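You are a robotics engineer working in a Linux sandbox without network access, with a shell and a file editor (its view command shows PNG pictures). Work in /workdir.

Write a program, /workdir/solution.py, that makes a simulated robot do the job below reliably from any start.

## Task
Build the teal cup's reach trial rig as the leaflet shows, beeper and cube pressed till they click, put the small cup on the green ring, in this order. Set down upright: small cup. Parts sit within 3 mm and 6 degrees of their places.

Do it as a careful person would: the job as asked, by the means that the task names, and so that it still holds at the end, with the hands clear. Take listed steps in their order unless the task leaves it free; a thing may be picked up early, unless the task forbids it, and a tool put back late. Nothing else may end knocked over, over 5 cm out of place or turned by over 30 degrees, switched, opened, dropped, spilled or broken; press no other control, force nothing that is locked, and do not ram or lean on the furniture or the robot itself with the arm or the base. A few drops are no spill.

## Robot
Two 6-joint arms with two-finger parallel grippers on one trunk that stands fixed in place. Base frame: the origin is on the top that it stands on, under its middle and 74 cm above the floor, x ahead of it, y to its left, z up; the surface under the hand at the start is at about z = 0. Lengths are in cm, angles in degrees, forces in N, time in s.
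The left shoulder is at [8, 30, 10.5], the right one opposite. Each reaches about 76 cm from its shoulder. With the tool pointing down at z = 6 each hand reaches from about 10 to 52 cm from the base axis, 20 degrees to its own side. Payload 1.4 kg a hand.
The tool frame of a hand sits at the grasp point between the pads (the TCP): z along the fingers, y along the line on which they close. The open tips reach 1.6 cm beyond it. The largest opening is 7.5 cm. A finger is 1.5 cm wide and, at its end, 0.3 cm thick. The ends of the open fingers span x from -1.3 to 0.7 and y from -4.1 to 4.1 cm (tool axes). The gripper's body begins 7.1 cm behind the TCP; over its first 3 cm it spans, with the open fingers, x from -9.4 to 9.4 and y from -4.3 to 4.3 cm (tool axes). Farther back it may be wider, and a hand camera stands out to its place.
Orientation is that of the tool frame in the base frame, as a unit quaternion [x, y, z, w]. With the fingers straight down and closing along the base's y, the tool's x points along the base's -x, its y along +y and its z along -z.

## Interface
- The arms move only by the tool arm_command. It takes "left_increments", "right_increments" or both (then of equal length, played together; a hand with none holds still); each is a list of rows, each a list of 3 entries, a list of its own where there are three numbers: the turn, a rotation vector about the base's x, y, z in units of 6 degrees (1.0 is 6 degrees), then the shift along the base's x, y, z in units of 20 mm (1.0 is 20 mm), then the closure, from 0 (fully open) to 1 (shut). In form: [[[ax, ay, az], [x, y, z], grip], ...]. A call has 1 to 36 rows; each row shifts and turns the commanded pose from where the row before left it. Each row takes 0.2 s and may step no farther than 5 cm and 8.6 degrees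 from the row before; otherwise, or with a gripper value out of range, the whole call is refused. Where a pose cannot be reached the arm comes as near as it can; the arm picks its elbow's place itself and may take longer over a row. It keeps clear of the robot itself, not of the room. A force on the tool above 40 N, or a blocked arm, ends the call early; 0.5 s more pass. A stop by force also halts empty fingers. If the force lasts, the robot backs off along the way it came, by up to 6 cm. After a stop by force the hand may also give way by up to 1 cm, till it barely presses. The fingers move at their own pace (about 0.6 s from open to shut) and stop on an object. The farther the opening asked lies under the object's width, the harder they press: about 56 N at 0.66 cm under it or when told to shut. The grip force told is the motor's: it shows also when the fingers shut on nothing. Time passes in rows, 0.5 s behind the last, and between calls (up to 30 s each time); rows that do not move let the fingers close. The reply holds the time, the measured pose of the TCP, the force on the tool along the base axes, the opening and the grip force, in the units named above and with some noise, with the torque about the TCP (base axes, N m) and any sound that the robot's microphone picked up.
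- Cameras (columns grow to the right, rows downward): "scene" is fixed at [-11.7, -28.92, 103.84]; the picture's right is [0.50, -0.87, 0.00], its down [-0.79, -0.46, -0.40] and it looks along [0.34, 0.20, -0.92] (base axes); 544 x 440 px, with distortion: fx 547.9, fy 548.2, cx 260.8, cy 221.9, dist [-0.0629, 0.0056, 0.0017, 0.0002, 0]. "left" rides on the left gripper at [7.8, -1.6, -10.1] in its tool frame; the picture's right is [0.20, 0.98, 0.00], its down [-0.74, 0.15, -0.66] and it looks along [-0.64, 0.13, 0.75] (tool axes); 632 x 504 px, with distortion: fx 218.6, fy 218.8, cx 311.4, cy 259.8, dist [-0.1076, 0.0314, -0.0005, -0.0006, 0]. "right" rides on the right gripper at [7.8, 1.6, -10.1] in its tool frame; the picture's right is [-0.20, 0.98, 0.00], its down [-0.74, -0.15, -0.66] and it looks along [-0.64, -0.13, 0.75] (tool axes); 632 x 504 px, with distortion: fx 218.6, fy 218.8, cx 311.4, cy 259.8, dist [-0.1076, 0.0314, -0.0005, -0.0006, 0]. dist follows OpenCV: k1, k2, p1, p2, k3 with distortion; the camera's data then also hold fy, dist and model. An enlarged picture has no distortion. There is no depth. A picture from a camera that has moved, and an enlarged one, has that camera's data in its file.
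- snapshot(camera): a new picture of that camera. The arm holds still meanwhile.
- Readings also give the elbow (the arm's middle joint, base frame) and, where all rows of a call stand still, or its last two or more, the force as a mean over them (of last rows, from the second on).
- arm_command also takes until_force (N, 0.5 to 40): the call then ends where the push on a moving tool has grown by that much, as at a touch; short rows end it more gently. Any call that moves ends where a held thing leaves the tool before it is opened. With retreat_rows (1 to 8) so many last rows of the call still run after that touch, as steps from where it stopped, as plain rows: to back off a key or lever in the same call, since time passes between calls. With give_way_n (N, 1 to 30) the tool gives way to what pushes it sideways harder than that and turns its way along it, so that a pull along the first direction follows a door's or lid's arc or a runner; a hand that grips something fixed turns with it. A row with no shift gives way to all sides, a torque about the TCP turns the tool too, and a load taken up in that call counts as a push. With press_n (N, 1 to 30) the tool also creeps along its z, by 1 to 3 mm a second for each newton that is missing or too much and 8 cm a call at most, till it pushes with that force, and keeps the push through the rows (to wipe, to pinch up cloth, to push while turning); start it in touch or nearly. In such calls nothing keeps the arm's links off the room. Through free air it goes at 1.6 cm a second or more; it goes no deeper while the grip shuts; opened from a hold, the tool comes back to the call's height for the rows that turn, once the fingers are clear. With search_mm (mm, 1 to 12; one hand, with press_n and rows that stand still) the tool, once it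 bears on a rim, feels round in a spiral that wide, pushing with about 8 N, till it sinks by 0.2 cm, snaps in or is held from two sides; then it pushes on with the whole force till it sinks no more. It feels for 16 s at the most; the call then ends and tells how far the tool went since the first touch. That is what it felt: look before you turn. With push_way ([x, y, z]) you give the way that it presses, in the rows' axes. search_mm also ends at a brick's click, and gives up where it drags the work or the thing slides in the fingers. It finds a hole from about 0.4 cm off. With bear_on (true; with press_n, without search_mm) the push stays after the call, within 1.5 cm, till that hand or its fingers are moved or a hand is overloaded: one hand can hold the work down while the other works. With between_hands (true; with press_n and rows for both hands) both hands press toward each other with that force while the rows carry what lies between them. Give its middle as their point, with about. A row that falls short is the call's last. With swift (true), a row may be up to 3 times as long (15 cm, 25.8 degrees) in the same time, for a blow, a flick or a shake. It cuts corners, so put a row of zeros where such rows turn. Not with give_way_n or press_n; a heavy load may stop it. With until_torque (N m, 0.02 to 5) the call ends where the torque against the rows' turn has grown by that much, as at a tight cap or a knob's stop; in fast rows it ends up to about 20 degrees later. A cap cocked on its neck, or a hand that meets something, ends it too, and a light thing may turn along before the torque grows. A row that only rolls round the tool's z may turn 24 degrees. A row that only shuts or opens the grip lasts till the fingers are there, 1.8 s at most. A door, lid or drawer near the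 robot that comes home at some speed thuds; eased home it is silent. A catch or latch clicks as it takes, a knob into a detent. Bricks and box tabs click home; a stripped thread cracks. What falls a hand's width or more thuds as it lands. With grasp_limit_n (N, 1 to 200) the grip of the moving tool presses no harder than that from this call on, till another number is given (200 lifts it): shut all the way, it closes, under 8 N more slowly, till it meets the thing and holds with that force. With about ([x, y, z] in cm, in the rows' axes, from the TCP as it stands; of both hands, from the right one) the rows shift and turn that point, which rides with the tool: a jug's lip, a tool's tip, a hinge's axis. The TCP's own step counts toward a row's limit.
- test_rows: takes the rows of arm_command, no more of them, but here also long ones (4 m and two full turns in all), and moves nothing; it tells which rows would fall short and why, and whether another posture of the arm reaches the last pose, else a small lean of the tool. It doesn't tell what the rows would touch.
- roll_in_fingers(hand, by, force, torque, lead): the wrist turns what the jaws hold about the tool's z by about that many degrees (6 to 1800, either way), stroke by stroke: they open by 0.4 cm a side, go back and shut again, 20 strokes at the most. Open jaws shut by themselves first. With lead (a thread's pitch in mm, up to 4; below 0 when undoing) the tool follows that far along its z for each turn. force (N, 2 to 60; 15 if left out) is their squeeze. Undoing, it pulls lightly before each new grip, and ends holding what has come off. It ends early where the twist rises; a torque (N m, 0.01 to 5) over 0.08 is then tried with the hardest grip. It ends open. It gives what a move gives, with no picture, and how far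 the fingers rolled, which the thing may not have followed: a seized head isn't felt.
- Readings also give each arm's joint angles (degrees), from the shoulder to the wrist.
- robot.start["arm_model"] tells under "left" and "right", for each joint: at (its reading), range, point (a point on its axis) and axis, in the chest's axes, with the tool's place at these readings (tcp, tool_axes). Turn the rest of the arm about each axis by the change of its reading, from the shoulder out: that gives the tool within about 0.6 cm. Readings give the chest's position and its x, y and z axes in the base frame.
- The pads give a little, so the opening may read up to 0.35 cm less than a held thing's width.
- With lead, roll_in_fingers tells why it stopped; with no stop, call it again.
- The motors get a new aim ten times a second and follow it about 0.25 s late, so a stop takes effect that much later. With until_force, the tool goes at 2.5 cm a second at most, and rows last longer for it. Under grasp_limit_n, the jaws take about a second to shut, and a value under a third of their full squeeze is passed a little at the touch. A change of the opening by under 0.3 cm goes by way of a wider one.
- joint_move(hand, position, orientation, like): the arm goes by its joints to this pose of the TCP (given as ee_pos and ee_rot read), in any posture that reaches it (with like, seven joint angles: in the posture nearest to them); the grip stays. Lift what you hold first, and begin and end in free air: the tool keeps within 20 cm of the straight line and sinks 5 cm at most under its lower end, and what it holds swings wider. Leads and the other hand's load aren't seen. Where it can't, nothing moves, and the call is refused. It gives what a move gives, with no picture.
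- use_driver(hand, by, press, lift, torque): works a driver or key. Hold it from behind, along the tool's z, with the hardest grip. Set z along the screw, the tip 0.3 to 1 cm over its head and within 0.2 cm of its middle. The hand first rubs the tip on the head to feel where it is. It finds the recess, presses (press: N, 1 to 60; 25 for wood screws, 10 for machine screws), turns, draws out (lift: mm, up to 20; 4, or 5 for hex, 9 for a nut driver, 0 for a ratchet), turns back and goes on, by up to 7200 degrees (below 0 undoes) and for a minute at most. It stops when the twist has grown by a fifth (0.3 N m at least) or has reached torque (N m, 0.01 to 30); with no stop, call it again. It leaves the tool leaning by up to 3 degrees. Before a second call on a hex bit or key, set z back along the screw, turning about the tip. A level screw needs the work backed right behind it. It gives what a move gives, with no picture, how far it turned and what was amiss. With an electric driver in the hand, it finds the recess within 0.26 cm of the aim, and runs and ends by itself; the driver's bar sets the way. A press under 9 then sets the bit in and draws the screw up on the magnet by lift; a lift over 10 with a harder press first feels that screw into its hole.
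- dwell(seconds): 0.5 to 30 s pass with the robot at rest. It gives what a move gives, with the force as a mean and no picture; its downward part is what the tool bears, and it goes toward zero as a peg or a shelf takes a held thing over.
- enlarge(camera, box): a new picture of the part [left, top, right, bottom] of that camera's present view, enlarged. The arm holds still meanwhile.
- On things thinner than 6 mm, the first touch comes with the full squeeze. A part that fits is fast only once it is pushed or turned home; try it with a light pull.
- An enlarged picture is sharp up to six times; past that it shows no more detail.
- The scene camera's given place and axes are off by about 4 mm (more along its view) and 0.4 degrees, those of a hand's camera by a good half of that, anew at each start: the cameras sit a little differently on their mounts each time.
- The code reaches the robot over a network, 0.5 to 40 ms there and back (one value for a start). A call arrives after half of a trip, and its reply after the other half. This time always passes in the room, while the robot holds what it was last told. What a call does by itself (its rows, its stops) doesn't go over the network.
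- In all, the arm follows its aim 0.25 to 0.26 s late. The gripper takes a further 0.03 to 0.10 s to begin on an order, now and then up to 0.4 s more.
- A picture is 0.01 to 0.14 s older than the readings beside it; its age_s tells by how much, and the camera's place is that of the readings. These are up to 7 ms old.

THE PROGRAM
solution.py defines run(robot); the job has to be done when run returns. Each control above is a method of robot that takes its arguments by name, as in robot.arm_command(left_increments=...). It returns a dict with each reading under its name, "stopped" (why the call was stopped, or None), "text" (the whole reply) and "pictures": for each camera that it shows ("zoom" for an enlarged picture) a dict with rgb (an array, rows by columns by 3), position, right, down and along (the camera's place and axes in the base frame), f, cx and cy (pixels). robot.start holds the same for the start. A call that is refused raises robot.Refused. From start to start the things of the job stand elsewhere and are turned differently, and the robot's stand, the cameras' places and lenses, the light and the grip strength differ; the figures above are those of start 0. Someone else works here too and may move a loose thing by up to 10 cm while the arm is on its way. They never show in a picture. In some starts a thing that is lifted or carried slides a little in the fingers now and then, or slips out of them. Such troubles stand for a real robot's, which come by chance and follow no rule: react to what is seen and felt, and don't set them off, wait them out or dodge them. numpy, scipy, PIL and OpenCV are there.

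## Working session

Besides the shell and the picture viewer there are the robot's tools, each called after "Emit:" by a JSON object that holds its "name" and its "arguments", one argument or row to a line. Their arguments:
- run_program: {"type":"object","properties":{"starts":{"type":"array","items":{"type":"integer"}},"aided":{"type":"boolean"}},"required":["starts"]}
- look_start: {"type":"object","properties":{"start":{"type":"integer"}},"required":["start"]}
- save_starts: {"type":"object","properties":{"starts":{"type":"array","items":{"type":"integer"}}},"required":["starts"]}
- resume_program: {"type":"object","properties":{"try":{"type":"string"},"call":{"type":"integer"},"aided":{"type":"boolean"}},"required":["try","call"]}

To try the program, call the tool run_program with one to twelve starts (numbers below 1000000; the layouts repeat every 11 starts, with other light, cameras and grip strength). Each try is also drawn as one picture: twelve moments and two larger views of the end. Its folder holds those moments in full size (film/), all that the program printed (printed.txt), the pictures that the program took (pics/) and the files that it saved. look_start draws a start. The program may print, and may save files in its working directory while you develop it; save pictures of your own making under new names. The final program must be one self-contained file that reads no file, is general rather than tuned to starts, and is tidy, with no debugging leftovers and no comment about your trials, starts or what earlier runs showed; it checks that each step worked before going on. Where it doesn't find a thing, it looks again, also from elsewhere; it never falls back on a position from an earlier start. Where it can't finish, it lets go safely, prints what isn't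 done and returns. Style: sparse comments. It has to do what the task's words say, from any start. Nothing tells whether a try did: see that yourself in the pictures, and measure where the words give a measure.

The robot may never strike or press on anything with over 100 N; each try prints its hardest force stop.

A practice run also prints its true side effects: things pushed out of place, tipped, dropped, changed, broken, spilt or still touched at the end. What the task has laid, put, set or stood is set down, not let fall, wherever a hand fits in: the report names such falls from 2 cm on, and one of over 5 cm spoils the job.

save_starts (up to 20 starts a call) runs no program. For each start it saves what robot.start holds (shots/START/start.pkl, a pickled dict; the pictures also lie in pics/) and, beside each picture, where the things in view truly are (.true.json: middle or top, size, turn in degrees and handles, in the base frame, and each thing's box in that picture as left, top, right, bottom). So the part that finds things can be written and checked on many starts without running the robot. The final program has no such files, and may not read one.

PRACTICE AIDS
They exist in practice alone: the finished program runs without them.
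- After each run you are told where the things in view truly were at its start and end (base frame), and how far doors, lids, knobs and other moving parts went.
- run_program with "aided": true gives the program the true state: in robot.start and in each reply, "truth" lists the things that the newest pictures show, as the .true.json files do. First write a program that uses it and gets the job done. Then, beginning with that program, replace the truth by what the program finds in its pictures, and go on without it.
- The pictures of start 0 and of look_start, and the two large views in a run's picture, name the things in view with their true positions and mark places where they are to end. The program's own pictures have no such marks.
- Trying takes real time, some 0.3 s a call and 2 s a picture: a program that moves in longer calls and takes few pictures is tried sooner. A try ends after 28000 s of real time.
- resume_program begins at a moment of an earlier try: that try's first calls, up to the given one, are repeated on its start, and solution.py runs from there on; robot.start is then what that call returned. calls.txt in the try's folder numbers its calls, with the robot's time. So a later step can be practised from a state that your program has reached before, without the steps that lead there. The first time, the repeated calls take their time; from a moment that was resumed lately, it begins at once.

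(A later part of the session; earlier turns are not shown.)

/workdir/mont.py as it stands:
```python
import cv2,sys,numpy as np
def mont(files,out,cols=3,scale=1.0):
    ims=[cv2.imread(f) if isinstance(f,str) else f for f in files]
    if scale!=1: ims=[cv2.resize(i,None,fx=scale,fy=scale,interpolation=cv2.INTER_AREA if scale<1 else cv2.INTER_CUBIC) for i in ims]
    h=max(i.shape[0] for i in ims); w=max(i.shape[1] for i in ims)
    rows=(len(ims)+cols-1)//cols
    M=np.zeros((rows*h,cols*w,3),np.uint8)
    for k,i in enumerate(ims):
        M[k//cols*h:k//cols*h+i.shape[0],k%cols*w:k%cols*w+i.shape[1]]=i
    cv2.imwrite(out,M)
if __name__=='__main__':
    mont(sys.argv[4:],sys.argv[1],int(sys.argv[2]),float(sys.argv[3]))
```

View /workdir/tmp/a.png

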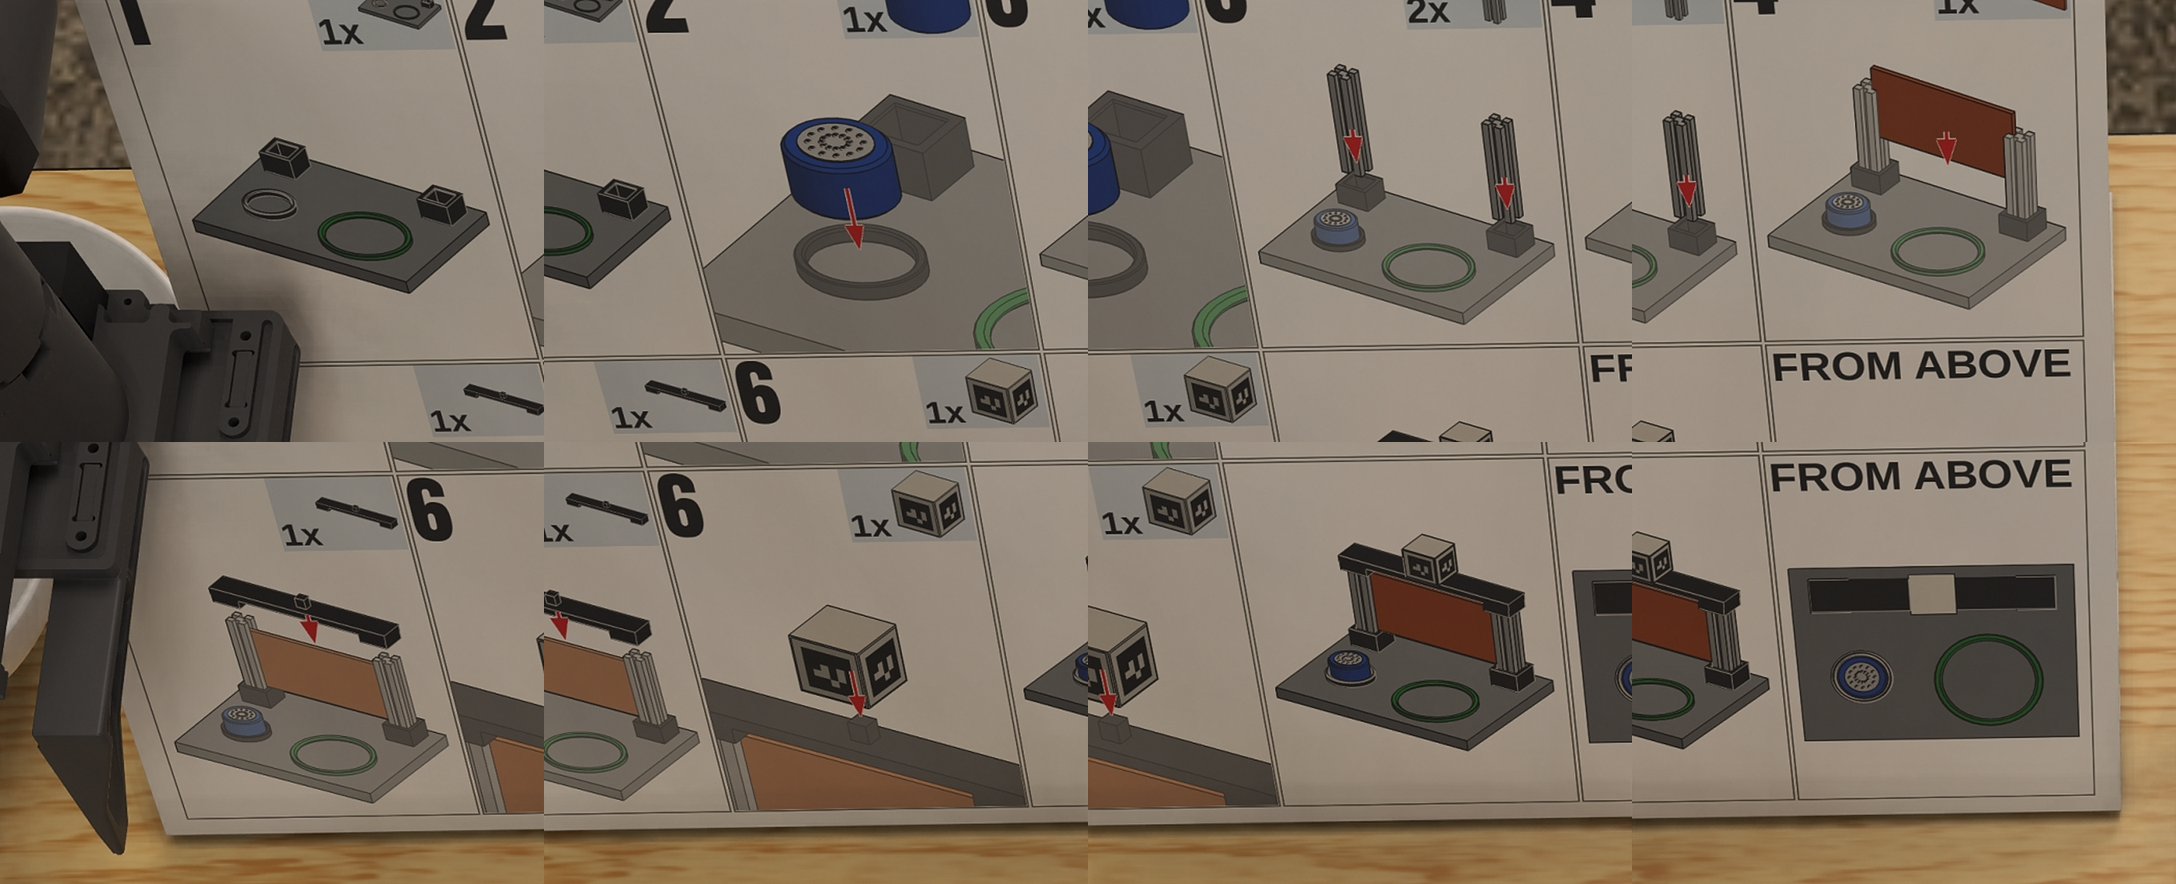

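View /workdir/tmp/b.png

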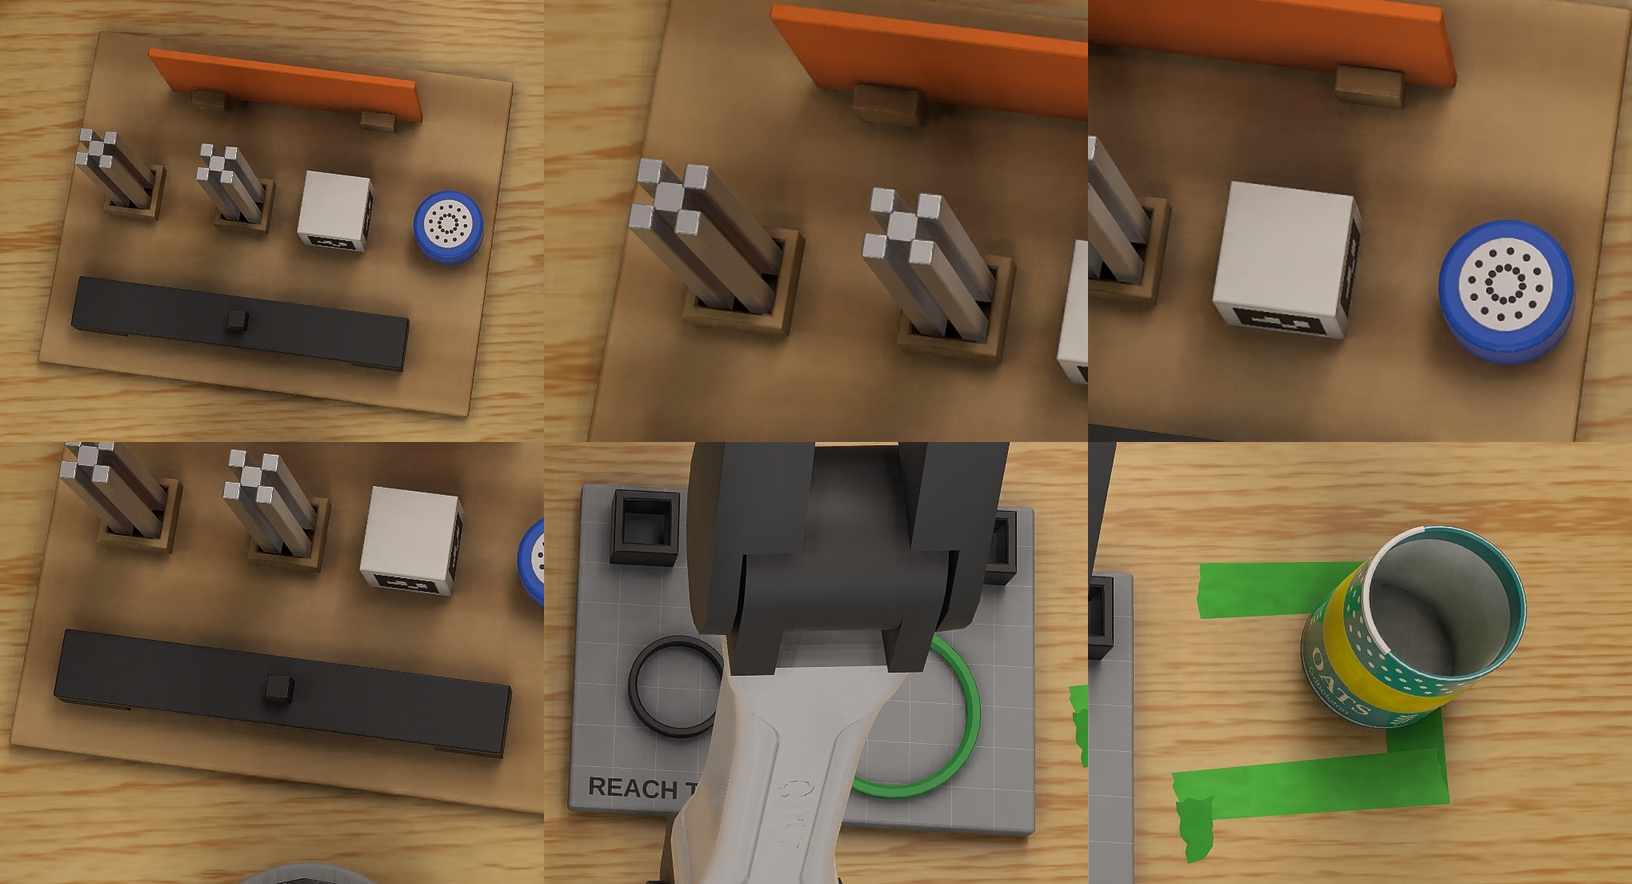

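```bash
cd /workdir; cat > kin.py <<'E'
import numpy as np, pickle
from scipy.spatial.transform import Rotation as Ro
from scipy.optimize import least_squares
class Arm:
    def __init__(s, model, chest):
        J=[0,1,3,4,5,6]
        s.at=np.array(model['at'])[J]; s.rng=np.array(model['range'])[J]
        s.pt=np.array(model['point'])[J]+chest; s.ax=np.array(model['axis'])[J]
        s.ax/=np.linalg.norm(s.ax,axis=1)[:,None]
        s.T0=np.eye(4); s.T0[:3,3]=np.array(model['tcp'])+chest
        s.T0[:3,:3]=Ro.from_matrix(np.array(model['tool_axes']).T).as_matrix()
    def fk(s,q):
        T=np.eye(4)
        for p,a,d in zip(s.pt,s.ax,np.radians(np.array(q)-s.at)):
            M=np.eye(4); M[:3,:3]=Ro.from_rotvec(a*d).as_matrix(); M[:3,3]=p-M[:3,:3]@p
            T=T@M
        return T@s.T0
    def ik(s,T,q0=None):
        def res(q):
            F=s.fk(q); return np.r_[F[:3,3]-T[:3,3],20*Ro.from_matrix(F[:3,:3]@T[:3,:3].T).as_rotvec()]
        r=least_squares(res,s.at if q0 is None else q0,bounds=s.rng.T)
        return r.x,np.linalg.norm(r.fun)
def pose(p,yaw=0,lean=0,roll=0):
    T=np.eye(4); T[:3,3]=p
    T[:3,:3]=Ro.from_euler('ZYX',[yaw,-lean,roll],degrees=True).as_matrix()@np.diag([-1,1,-1.])
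    return T
E
python3 -c "
from kin import *
np.set_printoptions(precision=1,suppress=True,linewidth=160)
s=pickle.load(open('shots/0/start.pkl','rb'))
A=Arm(s['arm_model']['right'],np.array(s['chest position']))
for p in [(27.6,19.6,10),(27.6,19.6,24),(28,1.2,2),(36.9,9.3,7),(36.9,9.3,17),(10.6,-8.5,2),(28,-26,10),(28,-26,20),(19,-38.7,8),(18,-18,3),(25.6,-67.4,6)]:
  for yaw in (-90,0,90):
    for lean in (0,20,35):
        q,e=A.ik(pose(p,yaw,lean))
        print(p,yaw,lean,q,round(e,2))
"
```

```text
(27.6, 19.6, 10) -90 0 [ 55.6  56.   31.8  88.   81.3 118. ] 11.09
(27.6, 19.6, 10) -90 20 [ 58.9  54.   35.7  88.   94.  118. ] 13.8
(27.6, 19.6, 10) -90 35 [ 61.6  53.3  38.1  88.  104.1 118. ] 16.37
(27.6, 19.6, 10) 0 0 [62.1 62.2 19.  88.  89.3 63.8] 4.89
(27.6, 19.6, 10) 0 20 [ 67.9  63.4  14.5  88.  108.4  65.6] 2.77
(27.6, 19.6, 10) 0 35 [ 72.4  64.4  13.8  86.6 123.1  67.5] 1.24
(27.6, 19.6, 10) 90 0 [ 68.4  64.7  13.8  88.   90.3 -22.7] 6.27
(27.6, 19.6, 10) 90 20 [ 65.8  63.5  13.8  81.2  82.  -22.7] 1.42
(27.6, 19.6, 10) 90 35 [ 63.7  42.   56.6  49.3  75.3 -22.1] 0.0
(27.6, 19.6, 24) -90 0 [ 55.3  41.1  34.1  88.   82.  118. ] 13.32
(27.6, 19.6, 24) -90 20 [ 59.4  39.8  36.9  88.   96.6 118. ] 16.78
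(27.6, 19.6, 24) -90 35 [ 62.7  39.6  38.8  88.  108.6 118. ] 19.58
(27.6, 19.6, 24) 0 0 [61.7 46.8 22.9 88.  88.  65.3] 9.92
(27.6, 19.6, 24) 0 20 [ 67.8  48.   18.   88.  108.5  63.3] 7.76
(27.6, 19.6, 24) 0 35 [ 72.5  50.6  13.8  88.  123.8  62.2] 5.97
(27.6, 19.6, 24) 90 0 [ 68.6  49.1  18.2  88.   91.  -23.4] 11.26
(27.6, 19.6, 24) 90 20 [ 65.8  49.8  13.8  84.   82.  -21.9] 6.42
(27.6, 19.6, 24) 90 35 [ 63.7  49.3  13.8  78.6  75.3 -20.9] 2.72
(28, 1.2, 2) -90 0 [ 42.2  22.5 103.1  55.2  83.7 118. ] 6.03
(28, 1.2, 2) -90 20 [ 46.7  32.4  86.3  72.6  96.1 118. ] 8.19
(28, 1.2, 2) -90 35 [ 49.6  41.3  72.9  85.3 104.3 118. ] 10.1
(28, 1.2, 2) 0 0 [49.8 33.3 85.4 61.2 90.  49.8] 0.0
(28, 1.2, 2) 0 20 [ 56.8  22.5 101.   45.2 106.6  55.1] 0.0
(28, 1.2, 2) 0 35 [ 62.8  17.4 111.   33.8 120.7  57.8] 0.0
(28, 1.2, 2) 90 0 [ 58.3  35.5  81.9  62.6  90.  -31.7] 0.0
(28, 1.2, 2) 90 20 [ 53.4  20.6 104.1  39.1  78.2 -34.9] 0.0
(28, 1.2, 2) 90 35 [ 49.   12.4 118.8  21.   67.9 -35.5] 0.0
(36.9, 9.3, 7) -90 0 [ 43.2  51.6  43.6  85.5  84.9 118. ] 5.99
(36.9, 9.3, 7) -90 20 [ 47.   52.1  43.   88.   98.4 118. ] 8.46
(36.9, 9.3, 7) -90 35 [ 49.9  51.9  45.2  88.  108.9 118. ] 11.06
(36.9, 9.3, 7) 0 0 [47.9 61.5 25.2 88.  89.7 48.6] 2.34
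(36.9, 9.3, 7) 0 20 [ 53.2  51.4  42.3  74.  105.9  51.5] 0.0
(36.9, 9.3, 7) 0 35 [ 57.6  39.4  66.3  53.7 119.   52.2] 0.0
(36.9, 9.3, 7) 90 0 [ 54.9  62.4  23.4  88.   90.3 -35.7] 2.74
(36.9, 9.3, 7) 90 20 [ 50.7  48.5  47.9  67.9  77.5 -37.6] 0.0
(36.9, 9.3, 7) 90 35 [ 47.2  34.6  74.9  43.3  67.1 -37.2] 0.0
(36.9, 9.3, 17) -90 0 [ 42.9  40.9  43.7  88.   84.6 118. ] 6.87
(36.9, 9.3, 17) -90 20 [ 47.1  40.   46.2  88.   99.3 118. ] 10.38
(36.9, 9.3, 17) -90 35 [ 50.4  40.   48.   88.  111.  118. ] 13.21
(36.9, 9.3, 17) 0 0 [47.7 48.4 30.4 88.  89.  49.3] 5.79
(36.9, 9.3, 17) 0 20 [ 53.2  49.7  24.3  88.  105.8  50.5] 2.39
(36.9, 9.3, 17) 0 35 [ 57.6  48.8  26.1  84.5 119.   52.2] 0.0
(36.9, 9.3, 17) 90 0 [ 55.1  49.3  28.7  88.   90.8 -36.3] 6.17
(36.9, 9.3, 17) 90 20 [ 50.7  51.5  20.5  88.   77.5 -37. ] 1.86
(36.9, 9.3, 17) 90 35 [ 47.2  38.2  45.9  68.7  67.1 -37.2] 0.0
(10.6, -8.5, 2) -90 0 [ 42.2 -18.7 147.4  52.8  77.6 118. ] 8.54
(10.6, -8.5, 2) -90 20 [ 48.2  -4.8 134.6  63.2  88.1 118. ] 11.29
(10.6, -8.5, 2) -90 35 [ 52.6   6.  124.9  71.4  94.9 118. ] 13.44
(10.6, -8.5, 2) 0 0 [ 67.3  -3.2 132.4  50.8  90.   67.3] 0.0
(10.6, -8.5, 2) 0 20 [ 81.9  -8.2 135.6  49.7 109.8  81.4] 0.0
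(10.6, -8.5, 2) 0 35 [ 93.5  -5.9 136.1  52.3 124.9  94.3] 0.0
(10.6, -8.5, 2) 90 0 [ 79.9   3.3 125.9  50.8  90.  -10.1] 0.0
(10.6, -8.5, 2) 90 20 [ 77.  -15.9 142.5  33.9  85.6 -12.2] 0.0
(10.6, -8.5, 2) 90 35 [ 73.5 -30.7 155.2  21.7  80.6 -13.6] 0.0
(28, -26, 10) -90 0 [ -1.  -11.2 120.3  70.8  90.   89. ] 0.0
(28, -26, 10) -90 20 [ 14.2  -8.2 116.9  76.5 109.4 105. ] 0.0
(28, -26, 10) -90 35 [ 23.9  -1.9 113.8  83.7 121.4 118. ] 0.17
(28, -26, 10) 0 0 [  8.6  -0.8 111.1  69.7  90.    8.6] 0.0
(28, -26, 10) 0 20 [ 11.1 -19.6 126.2  53.7  93.8  10.4] 0.0
(28, -26, 10) 0 35 [ 14.  -34.2 138.1  41.8  98.   11.5] 0.0
(28, -26, 10) 90 0 [ 20.9  -7.7 117.5  70.2  90.  -69.1] 0.0
(28, -26, 10) 90 20 [  6.4 -11.6 119.6  69.7  70.1 -83.2] 0.0
(28, -26, 10) 90 35 [ -5.   -9.8 120.4  72.9  55.1 -96.1] 0.0
(28, -26, 20) -90 0 [ -1.5 -12.  100.7  88.   89.3  88.4] 1.6
(28, -26, 20) -90 20 [ 11.3 -12.1 101.4  88.  108.3  99.6] 3.06
(28, -26, 20) -90 35 [ 18.6 -10.9 103.7  88.  121.2 105.7] 4.76
(28, -26, 20) 0 0 [ 8.6 -1.9 91.  88.  89.9  8.6] 1.38
(28, -26, 20) 0 20 [ 11.1 -16.5 101.1  75.7  93.8  10.4] 0.0
(28, -26, 20) 0 35 [ 14.  -30.  113.1  62.7  98.   11.5] 0.0
(28, -26, 20) 90 0 [ 21.3  -8.6  97.6  88.   90.6 -68.7] 1.47
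(28, -26, 20) 90 20 [  7.5 -11.4  98.1  88.   70.7 -81.1] 1.16
(28, -26, 20) 90 35 [ -2.4 -12.2 101.4  88.   55.9 -90.3] 1.81
(19, -38.7, 8) -90 0 [-45.2 -18.8 130.5  68.3  90.   44.8] 0.0
(19, -38.7, 8) -90 20 [-28.8 -31.1 136.5  64.7 107.4  59.7] 0.0
(19, -38.7, 8) -90 35 [-12.  -34.6 140.1  66.2 124.1  75.4] 0.0
(19, -38.7, 8) 0 0 [-26.6 -16.5 128.9  67.6  90.  -26.6] 0.0
(19, -38.7, 8) 0 20 [-37.2 -34.4 138.3  59.9  78.1 -35.5] 0.0
(19, -38.7, 8) 0 35 [-50.9 -45.8 145.   57.   63.6 -45.2] 0.0
(19, -38.7, 8) 90 0 [ -18.3  -30.8  137.2   73.6   90.  -108.3] 0.0
(19, -38.7, 8) 90 20 [ -30.   -21.2  130.9   79.6   75.9 -118. ] 2.09
(19, -38.7, 8) 90 35 [ -32.8  -13.9  127.4   82.9   67.9 -118. ] 4.94
(18, -18, 3) -90 0 [ 29.1 -26.9 147.   59.9  88.9 118. ] 0.7
(18, -18, 3) -90 20 [ 33.8 -15.4 138.9  66.2 100.5 118. ] 4.14
(18, -18, 3) -90 35 [ 36.9  -7.  133.6  70.6 108.3 118. ] 6.86
(18, -18, 3) 0 0 [ 36.2 -11.1 136.7  54.4  90.   36.2] 0.0
(18, -18, 3) 0 20 [ 49.  -27.4 146.4  47.6 104.9  47.2] 0.0
(18, -18, 3) 0 35 [ 63.2 -35.5 152.6  45.4 120.8  58.3] 0.0
(18, -18, 3) 90 0 [ 53.8 -11.1 136.7  54.4  90.  -36.2] 0.0
(18, -18, 3) 90 20 [ 41.1 -27.4 146.4  47.6  75.  -47.2] 0.0
(18, -18, 3) 90 35 [ 26.8 -35.5 152.5  45.4  59.2 -58.3] 0.0
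(25.6, -67.4, 6) -90 0 [-64.9  45.9  55.2  78.9  90.   25.1] 0.0
(25.6, -67.4, 6) -90 20 [-61.3  26.3  86.6  49.4  99.4  27.2] 0.0
(25.6, -67.4, 6) -90 35 [-58.1  15.8 105.1  28.4 107.6  27. ] 0.0
(25.6, -67.4, 6) 0 0 [-57.3  40.7  64.2  75.1  90.  -57.3] 0.0
(25.6, -67.4, 6) 0 20 [-64.2  30.3  80.   60.7  72.1 -62.8] 0.0
(25.6, -67.4, 6) 0 35 [-69.9  25.5  89.7  51.3  57.4 -66. ] 0.0
(25.6, -67.4, 6) 90 0 [ -48.9   29.    84.6   68.    98.4 -118. ] 8.6
(25.6, -67.4, 6) 90 20 [ -52.9   41.5   62.7   88.    86.9 -118. ] 10.47
(25.6, -67.4, 6) 90 35 [ -55.6   42.    64.    88.    78.2 -118. ] 12.49
```

```bash
cd /workdir; cat > solution.py <<'E'
import numpy as np, pickle
from scipy.spatial.transform import Rotation as Ro
np.set_printoptions(precision=2,suppress=True,linewidth=160)
def pose(p,yaw=0,lean=0,roll=0):
    T=np.eye(4); T[:3,3]=p
    T[:3,:3]=Ro.from_euler('ZYX',[yaw,-lean,roll],degrees=True).as_matrix()@np.diag([-1,1,-1.])
    return T
def meas(r,h='right'):
    T=np.eye(4); T[:3,3]=r[h+'_ee_pos']; T[:3,:3]=Ro.from_quat(r[h+'_ee_rot']).as_matrix(); return T
def run(robot):
    log=[]
    cmd=[meas(robot.start)]
    def rec(r,tag):
        log.append((tag,cmd[0].copy(),{k:v for k,v in r.items() if k!='pictures'},{k:{a:b for a,b in v.items() if a!='rgb'} for k,v in r.get('pictures',{}).items()}))
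        if 'right_ee_pos' in r:
            M=meas(r)
            print(tag,r['time'],'dpos',M[:3,3]-cmd[0][:3,3],'drot',np.degrees(Ro.from_matrix(M[:3,:3]@cmd[0][:3,:3].T).as_rotvec()),'F',r['right_contact_force'],r['right_joint angles'],r['stopped'],list(r.get('pictures',{})))
        return r
    def go(T,g=0,tag='go',v=3):
        d=T[:3,3]-cmd[0][:3,3]; w=np.degrees(Ro.from_matrix(T[:3,:3]@cmd[0][:3,:3].T).as_rotvec())
        n=int(max(1,np.ceil(np.linalg.norm(d)/v),np.ceil(np.linalg.norm(w)/7)))
        r=robot.arm_command(right_increments=[[list(w/6/n),list(d/2/n),g]]*n)
        cmd[0]=T.copy()
        return rec(r,tag)
    r=go(cmd[0]); print(r['text']); print(r.keys())
    go(cmd[0]); go(cmd[0])
    for ax in range(3):
        for s in (1,1,1,1,1,1,-1,-1,-1,-1,-1,-1):
            T=cmd[0].copy(); T[ax,3]+=0.15*s; go(T,tag=f'ax{ax} {s}')
    def shot():
        rec(robot.snapshot(camera='right'),'snap')
        rec(robot.enlarge(camera='right',box=[160,20,476,272]),'zoom')
    go(pose([38,-30,15],0,5))
    for T in [pose([30,-25,15],0,0),pose([28,-18,12],0,0),pose([24,-10,12],90,0),pose([24,-10,16],60,20),pose([22,-2,17],90,25),pose([20,8,17],60,35),pose([18,-5,14],45,20),pose([26,-30,14],0,0),pose([24,-36,14],-60,10)]:
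        go(T); shot()
    pickle.dump(log,open('log.pkl','wb'))
E
```

```text
(no output)
```

Emit:
{"name": "run_program", "arguments": {
  "starts": [6],
  "aided": true
}}

```text
start 6: the program ran to its end; ended at 48 s after 67 calls; force stops 0; side effects: none; picture: runs/003_start6/film.png
truly, at the start (base frame, cm): trial base middle [22.9, -18.2, 1.8], turned -93.0 degrees; slotted post middle [21.9, 17.0, 6.3], turned -88.0 degrees; slotted post middle [22.1, 10.5, 6.3], turned -88.0 degrees; orange screen middle [28.7, 8.7, 4.6], turned -88.0 degrees; top rail middle [15.2, 9.2, 2.3], turned -88.0 degrees; marker cube middle [22.3, 5.0, 2.6], turned -88.0 degrees; blue beeper middle [22.5, -1.5, 2.0], turned -88.0 degrees; small cup middle [25.3, -45.2, 4.1], turned -128.0 degrees; green ring top [20.2, -22.1, 1.4], turned -93.0 degrees; yellow wooden block middle [33.0, 29.0, 2.0], turned -76.0 degrees; blue wooden block middle [28.0, 40.0, 2.0], turned -93.0 degrees; trial rig leaflet middle [53.0, 16.5, 13.3], turned -90.0 degrees; microphone mute button middle [50.6, -16.0, 4.3], slid to -0.0 (shut 0.0, open 0.2); red wooden block middle [23.0, 32.0, 2.0], turned -110.0 degrees; microphone middle [47.5, -14.4, 2.8], turned -26.0 degrees; foam windscreen middle [42.0, -11.7, 3.7], turned -26.0 degrees
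truly, at the end (base frame, cm): trial base middle [22.9, -18.2, 1.8], turned -93.0 degrees; slotted post middle [21.9, 17.0, 6.3], turned -88.0 degrees; slotted post middle [22.1, 10.5, 6.3], turned -88.0 degrees; orange screen middle [28.7, 8.7, 4.6], turned -88.0 degrees; top rail middle [15.2, 9.2, 2.3], turned -88.0 degrees; marker cube middle [22.3, 5.0, 2.6], turned -88.0 degrees; blue beeper middle [22.5, -1.5, 2.0], turned -88.0 degrees; small cup middle [25.3, -45.2, 4.1], turned -128.0 degrees; green ring top [20.2, -22.1, 1.4], turned -93.0 degrees; yellow wooden block middle [33.0, 29.0, 2.0], turned -76.0 degrees; blue wooden block middle [28.0, 40.0, 2.0], turned -93.0 degrees; trial rig leaflet middle [53.0, 16.5, 13.3], turned -90.0 degrees; red wooden block middle [23.0, 32.0, 2.0], turned -110.0 degrees; cereal bowl middle [52.0, 47.0, 3.4], turned -90.0 degrees; red tomato tub middle [41.5, -48.3, 4.1], turned -15.0 degrees; green wooden block middle [22.0, 50.0, 2.0], turned -59.0 degrees
truly, parts that move: microphone mute button slides from 0 (shut) to 2 (open) mm: -0 at the start, -0 to -0 on the way, -0 at the end
2 -0.11] F [-1.4, -0.1, -1.8] [0.7, 27.0, 0.0, 73.2, 82.8, 89.6, 0.9] None []
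ax2 1 23.2 dpos [-0.01  0.15 -0.58] drot [ 0.11  0.8  -0.11] F [-1.0, 0.2, -0.5] [0.7, 27.0, 0.0, 72.7, 83.1, 89.6, 0.9] None []
ax2 1 24.0 dpos [-0.07  0.16 -0.66] drot [ 0.11  0.92 -0.23] F [-0.4, 1.1, -0.7] [0.7, 27.0, 0.0, 72.6, 83.4, 89.6, 0.9] None []
ax2 1 24.7 dpos [-0.04  0.16 -0.6 ] drot [ 0.11  0.92 -0.23] F [0.5, -1.0, -1.1] [0.7, 27.0, 0.0, 72.1, 83.8, 89.6, 0.9] None []
ax2 -1 25.5 dpos [-0.02  0.16 -0.45] drot [-0.    0.8  -0.23] F [1.0, 0.2, 0.9] [0.7, 27.0, 0.0, 72.2, 83.7, 89.6, 0.9] None []
ax2 -1 26.2 dpos [ 0.02  0.14 -0.34] drot [ 0.11  0.8  -0.23] F [0.8, 0.0, 1.1] [0.7, 27.0, 0.0, 72.2, 83.6, 89.6, 0.9] None []
ax2 -1 27.0 dpos [ 0.04  0.14 -0.2 ] drot [ 0.11  0.69 -0.23] F [1.2, 0.6, 0.9] [0.7, 27.0, 0.0, 72.3, 83.5, 89.6, 0.9] None []
ax2 -1 27.7 dpos [ 0.    0.14 -0.15] drot [ 0.11  0.69 -0.23] F [1.4, 0.8, 0.9] [0.7, 27.0, 0.0, 72.5, 83.3, 89.6, 0.9] None []
ax2 -1 28.5 dpos [-0.04  0.12 -0.16] drot [ 0.11  0.8  -0.23] F [2.3, 1.1, 0.8] [0.6, 26.8, 0.0, 73.1, 82.9, 89.6, 0.9] None []
ax2 -1 29.2 dpos [ 0.01  0.12 -0.16] drot [ 0.11  0.69 -0.23] F [2.3, 0.7, 0.9] [0.6, 26.8, 0.0, 73.4, 82.5, 89.6, 0.9] None []
go 30.2 dpos [ 0.26  0.35 -0.1 ] drot [0.34 0.53 0.01] F [2.5, 0.7, 1.8] [0.4, 17.1, 0.0, 78.7, 79.6, 89.8, 0.4] None []
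go 31.5 dpos [ 0.56 -0.09 -0.12] drot [ 0.34 -0.46  0.23] F [2.1, -0.8, 0.8] [9.5, 4.3, 0.0, 94.6, 80.5, 89.8, 9.3] None []
go 32.8 dpos [ 0.06 -0.09  0.28] drot [ 0.46 -0.11  0.23] F [1.8, -0.9, -0.1] [24.0, 3.6, 0.0, 101.3, 74.8, 89.6, 23.8] None []
go 36.0 dpos [-0.16 -0.2  -0.03] drot [ 0.08  0.41 -0.49] F [0.4, -0.9, -0.1] [53.3, 6.4, 0.0, 99.0, 74.7, 89.6, -36.1] None []
go 37.9 dpos [-0.06  0.14  0.06] drot [-0.54  0.08  0.64] F [0.3, 0.2, 1.5] [47.8, -8.3, 0.0, 103.9, 65.3, 86.0, -12.2] None []
go 39.5 dpos [-0.06 -0.54 -0.15] drot [-0.66  0.37 -0.91] F [-1.4, -3.2, -1.4] [56.9, -0.5, 0.0, 95.6, 64.1, 77.0, -29.6] None []
go 41.2 dpos [-0.07 -0.39 -0.05] drot [-0.33  0.5   0.41] F [-0.9, -1.8, -0.5] [71.1, 7.0, 0.0, 90.9, 48.1, 95.8, 9.0] None []
go 42.9 dpos [-0.11  0.45  0.11] drot [ 0.38 -0.08  0.56] F [-0.4, -0.7, -0.1] [66.0, -6.7, 0.0, 107.1, 60.5, 96.8, 19.3] None []
go 45.4 dpos [-0.23  0.21 -0.01] drot [ 0.   -0.11 -0.11] F [-2.2, 0.0, -0.6] [0.5, -6.7, 0.0, 107.5, 79.1, 90.0, 0.6] None []
go 47.9 dpos [0.12 0.16 0.15] drot [0.62 0.14 0.71] F [0.5, 0.1, -0.2] [-21.0, -17.2, 0.0, 114.4, 75.3, 95.7, 37.9] None []
```

```bash
cd /workdir; head -48 runs/003_start6/printed.txt | cut -c1-400; ls runs/003_start6 runs/003_start6/pics; python3 mont.py tmp/a.png 3 1 runs/003_start6/pics/0{4,5,6}*_right.png
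```

```text
go 0.8 dpos [0.   0.02 0.  ] drot [0. 0. 0.] F [-0.7, -0.8, -0.8] [0.5, 26.2, 0.0, 73.8, 82.1, 89.6, 0.6] None []
time: 0.8
left_ee_pos: [39.52, 29.54, 11.32]
left_ee_rot: [-0.002, 1.0, -0.004, -0.011]
left_contact_force: [-0.3, -0.4, -0.8]
left_mean force: [-0.11, 0.25, -0.08]
left_torque: [0.01, 0.01, -0.01]
left_grip_width: 7.5
left_grip_force: 0.1
left_joint angles: [0.5, 25.3, 0.0, 76.5, 79.6, 89.6, 0.7]
left_elbow: [19.27, 29.76, 34.35]
right_ee_pos: [39.56, -29.54, 12.0]
right_ee_rot: [0.001, 1.0, 0.003, -0.018]
right_contact_force: [-0.7, -0.8, -0.8]
right_mean force: [0.03, 0.16, -0.15]
right_torque: [-0.04, 0.0, 0.02]
right_grip_width: 7.49
right_grip_force: 0.1
right_joint angles: [0.5, 26.2, 0.0, 73.8, 82.1, 89.6, 0.6]
right_elbow: [19.76, -30.03, 34.28]
right joints allow a turn about the tool's z of: [120.0, -120.0]
chest position: [-0.01, -0.0, 10.51]
chest axes: [[1.0, 0.0, 0.0], [0.0, 1.0, 0.0], [0.0, 0.0, 1.0]]
dict_keys(['stopped', 'text', 'time', 'left_ee_pos', 'left_ee_rot', 'left_contact_force', 'left_mean force', 'left_torque', 'left_grip_width', 'left_grip_force', 'left_joint angles', 'left_elbow', 'right_ee_pos', 'right_ee_rot', 'right_contact_force', 'right_mean force', 'right_torque', 'right_grip_width', 'right_grip_force', 'right_joint angles', 'right_elbow', "right joints allow a turn about th
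go 1.6 dpos [0.   0.01 0.  ] drot [0. 0. 0.] F [-0.4, -0.1, -0.5] [0.5, 26.2, 0.0, 73.8, 82.1, 89.6, 0.6] None []
go 2.3 dpos [0.   0.01 0.  ] drot [0. 0. 0.] F [1.2, 0.6, 0.5] [0.5, 26.2, 0.0, 73.8, 82.1, 89.6, 0.6] None []
ax0 1 3.0 dpos [-0.15  0.03  0.  ] drot [0. 0. 0.] F [-1.5, -0.6, -0.6] [0.5, 26.2, 0.0, 73.7, 82.1, 89.6, 0.6] None []
ax0 1 3.8 dpos [-0.12  0.07  0.13] drot [ 0.12 -0.23  0.11] F [-3.3, 1.3, -1.4] [0.6, 26.4, 0.0, 73.2, 82.2, 89.6, 0.6] None []
ax0 1 4.5 dpos [0.   0.05 0.13] drot [ 0.11 -0.46 -0.  ] F [-2.3, 0.1, -1.0] [0.5, 26.9, 0.0, 72.4, 82.4, 89.6, 0.6] None []
ax0 1 5.3 dpos [-0.02  0.02  0.13] drot [ 0.11 -0.46 -0.  ] F [-2.6, 0.4, -0.8] [0.5, 27.3, 0.0, 71.8, 82.5, 89.6, 0.6] None []
ax0 1 6.0 dpos [-0.02  0.02  0.11] drot [ 0.11 -0.34 -0.  ] F [-1.7, -0.2, -1.1] [0.5, 27.7, 0.0, 71.3, 82.7, 89.6, 0.6] None []
ax0 1 6.8 dpos [-0.03  0.04  0.1 ] drot [ 0.11 -0.34 -0.  ] F [-2.0, 0.6, -0.9] [0.5, 28.0, 0.0, 70.7, 82.9, 89.6, 0.6] None []
ax0 -1 7.5 dpos [0.12 0.04 0.1 ] drot [ 0.11 -0.46 -0.  ] F [0.1, 0.9, -0.6] [0.5, 28.0, 0.0, 70.8, 82.8, 89.6, 0.6] None []
ax0 -1 8.3 dpos [0.22 0.05 0.06] drot [ 0.11 -0.34 -0.  ] F [2.5, 0.0, 1.6] [0.5, 27.9, 0.0, 71.0, 82.8, 89.6, 0.6] None []
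ax0 -1 9.0 dpos [ 0.05  0.05 -0.21] drot [ 0.12  0.46 -0.  ] F [1.8, -0.7, 0.3] [0.5, 27.9, 0.0, 71.9, 82.7, 89.6, 0.6] None []
ax0 -1 9.8 dpos [ 0.02  0.03 -0.33] drot [0.  0.8 0. ] F [2.1, -0.6, 0.5] [0.5, 27.7, 0.0, 72.5, 82.6, 89.6, 0.6] None []
ax0 -1 10.5 dpos [-0.05  0.02 -0.31] drot [0.12 0.8  0.  ] F [2.1, 0.8, 1.6] [0.5, 27.2, 0.0, 73.1, 82.5, 89.6, 0.6] None []
ax0 -1 11.3 dpos [ 0.02  0.04 -0.32] drot [0.12 0.8  0.  ] F [2.4, 0.5, 1.4] [0.5, 27.0, 0.0, 73.5, 82.4, 89.6, 0.6] None []
ax1 1 12.0 dpos [ 0.01 -0.06 -0.32] drot [0.12 0.8  0.11] F [0.9, 0.3, -0.2] [0.6, 27.0, 0.0, 73.5, 82.4, 89.6, 0.6] None []
ax1 1 12.8 dpos [ 0.02 -0.14 -0.32] drot [0.12 0.8  0.11] F [1.7, -0.8, 0.3] [0.7, 27.0, 0.0, 73.5, 82.4, 89.6, 0.7] None []
ax1 1 13.5 dpos [-0.01 -0.2  -0.32] drot [0.12 0.8  0.  ] F [1.2, -0.4, 1.1] [0.8, 27.0, 0.0, 73.5, 82.4, 89.6, 0.9] None []
ax1 1 14.3 dpos [-0.01 -0.22 -0.32] drot [0.   0.92 0.  ] F [0.6, 0.3, -0.6] [1.0, 27.0, 0.0, 73.5, 82.5, 89.6, 1.1] None []
ax1 1 15.0 dpos [ 0.02 -0.19 -0.34] drot [0.   0.8  0.12] F [1.6, 0.0, 0.9] [1.3, 27.0, 0.0, 73.5, 82.3, 89.6, 1.3] None []
ax1 1 15.8 dpos [ 0.02 -0.2  -0.32] drot [0.   0.8  0.12] F [1.1, -0.3, 0.7] [1.5, 27.0, 0.0, 73.5, 82.4, 89.5, 1.5] None []
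ax1 -1 16.5 dpos [ 0.02 -0.07 -0.32] drot [0.   0.8  0.12] F [0.5, 0.3, -0.3] [1.5, 27.0, 0.0, 73.5, 82.4, 89.6, 1.5] None []
ax1 -1 17.2 dpos [ 0.   0.  -0.3] drot [0.12 0.8  0.  ] F [0.7, 0.3, 0.5] [1.4, 27.0, 0.0, 73.5, 82.4, 89.6, 1.5] None []
ax1 -1 18.0 dpos [ 0.    0.11 -0.3 ] drot [ 0.11  0.8  -0.11] F [0.9, 0.3, 0.7] [1.3, 27.0, 0.0, 73.5, 82.4, 89.6, 1.5] None []
ax1 -1 18.7 dpos [ 0.01  0.19 -0.32] drot [ 0.11  0.8  -0.11] F [1.8, 0.2, 0.3] [1.2, 27.0, 0.0, 73.5, 82.4, 89.6, 1.4] None []
runs/003_start6:
calls.txt
film
film.png
log.pkl
pics
printed.txt
solution.py

runs/003_start6/pics:
000_left.json
000_left.png
000_right.json
000_right.png
000_scene.json
000_scene.png
048_right.json
048_right.png
049_zoom.json
049_zoom.png
051_right.json
051_right.png
052_zoom.json
052_zoom.png
054_right.json
054_right.png
055_zoom.json
055_zoom.png
058_right.json
058_right.png
059_zoom.json
059_zoom.png
061_right.json
061_right.png
062_zoom.json
062_zoom.png
064_right.json
064_right.png
065_zoom.json
065_zoom.png
068_right.json
068_right.png
069_zoom.json
069_zoom.png
071_right.json
071_right.png
072_zoom.json
072_zoom.png
074_right.json
074_right.png
075_zoom.json
075_zoom.png
```

View /workdir/tmp/a.png

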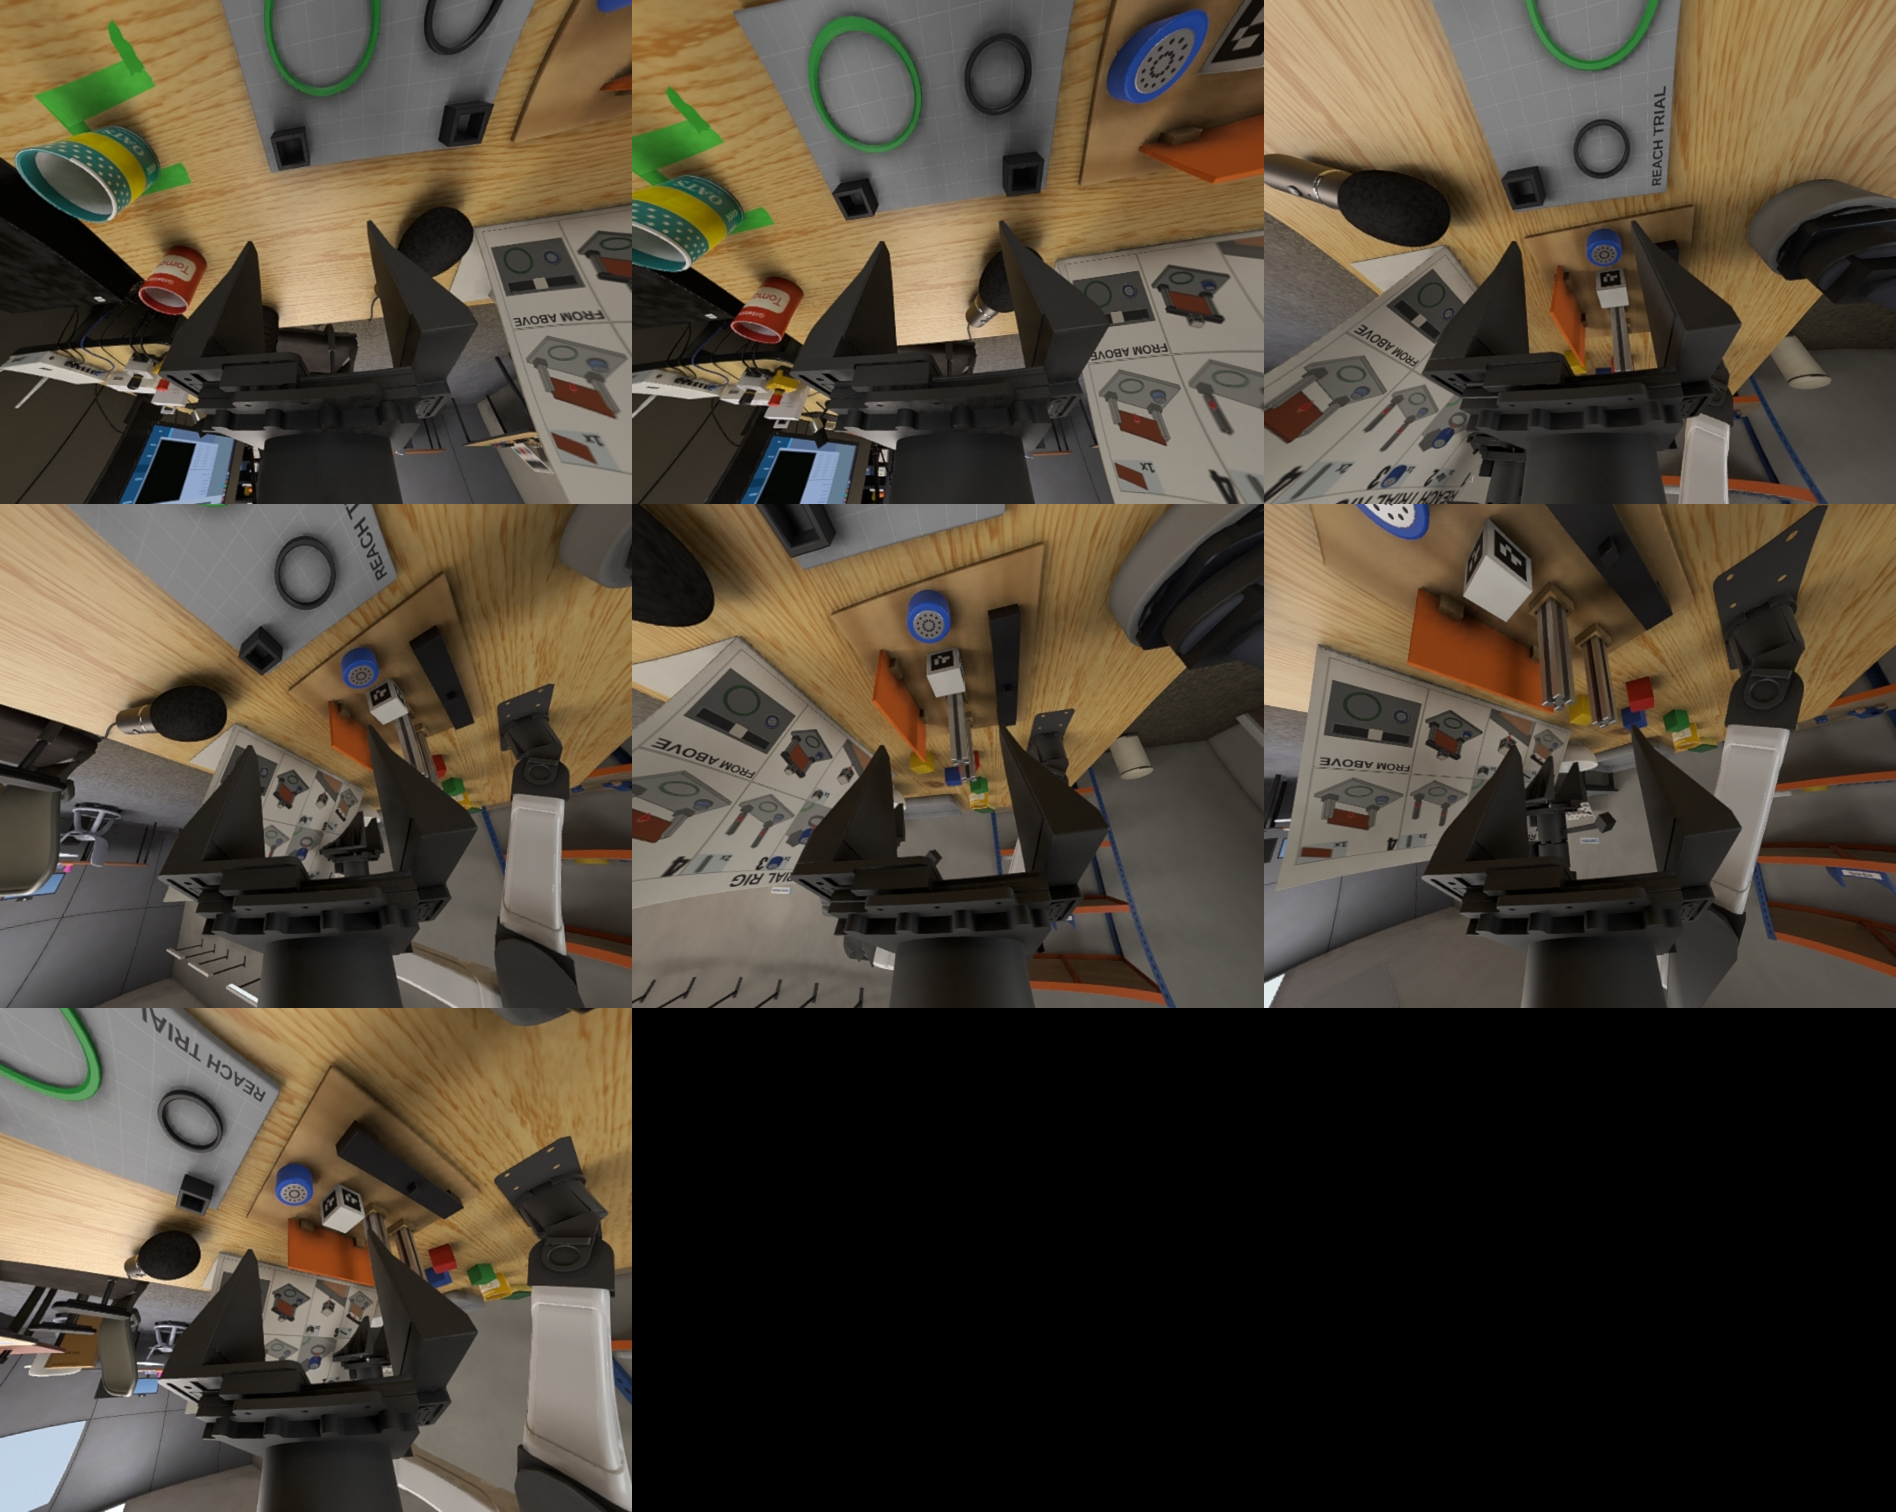

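```bash
cd /workdir; cat > solution.py <<'E'
import numpy as np, pickle, cv2
from scipy.spatial.transform import Rotation as Ro
def run(robot):
    P=robot.start['pictures']['scene']
    R=np.array([P['right'],P['down'],P['along']])
    def px(p):
        c=R@(np.array(p)-P['position']); return np.array([P['f']*c[0]/c[2]+P['cx'],P['f']*c[1]/c[2]+P['cy']])
    tr=robot.start['truth']
    def Tof(n):
        t=[t for t in tr if t['name']==n][0]
        return np.array([*t['centre'][:2],0]),Ro.from_euler('z',t['yaw'],degrees=True).as_matrix()
    def z(p,w):
        u=px(p); robot.enlarge(camera='scene',box=[int(u[0]-w/2),int(u[1]-w*.404),int(u[0]+w/2),int(u[1]+w*.404)])
    c,M=Tof('trial base')
    z(c,150)
    for l in ([-6,4,2],[6,4,2],[-6,-3,2],[5,-3,2]): z(c+M@l,90)
    c,M=Tof('orange screen')
    z(c+M@[0,-6.5,2],170)
    for l in ([-6,-6,6],[6,-6,2],[0,0,4],[-6,-12,2],[5,-12,2]): z(c+M@l,90)
    c,M=Tof('small cup'); z(c+[0,0,4],90)
E
```

```text
(no output)
```

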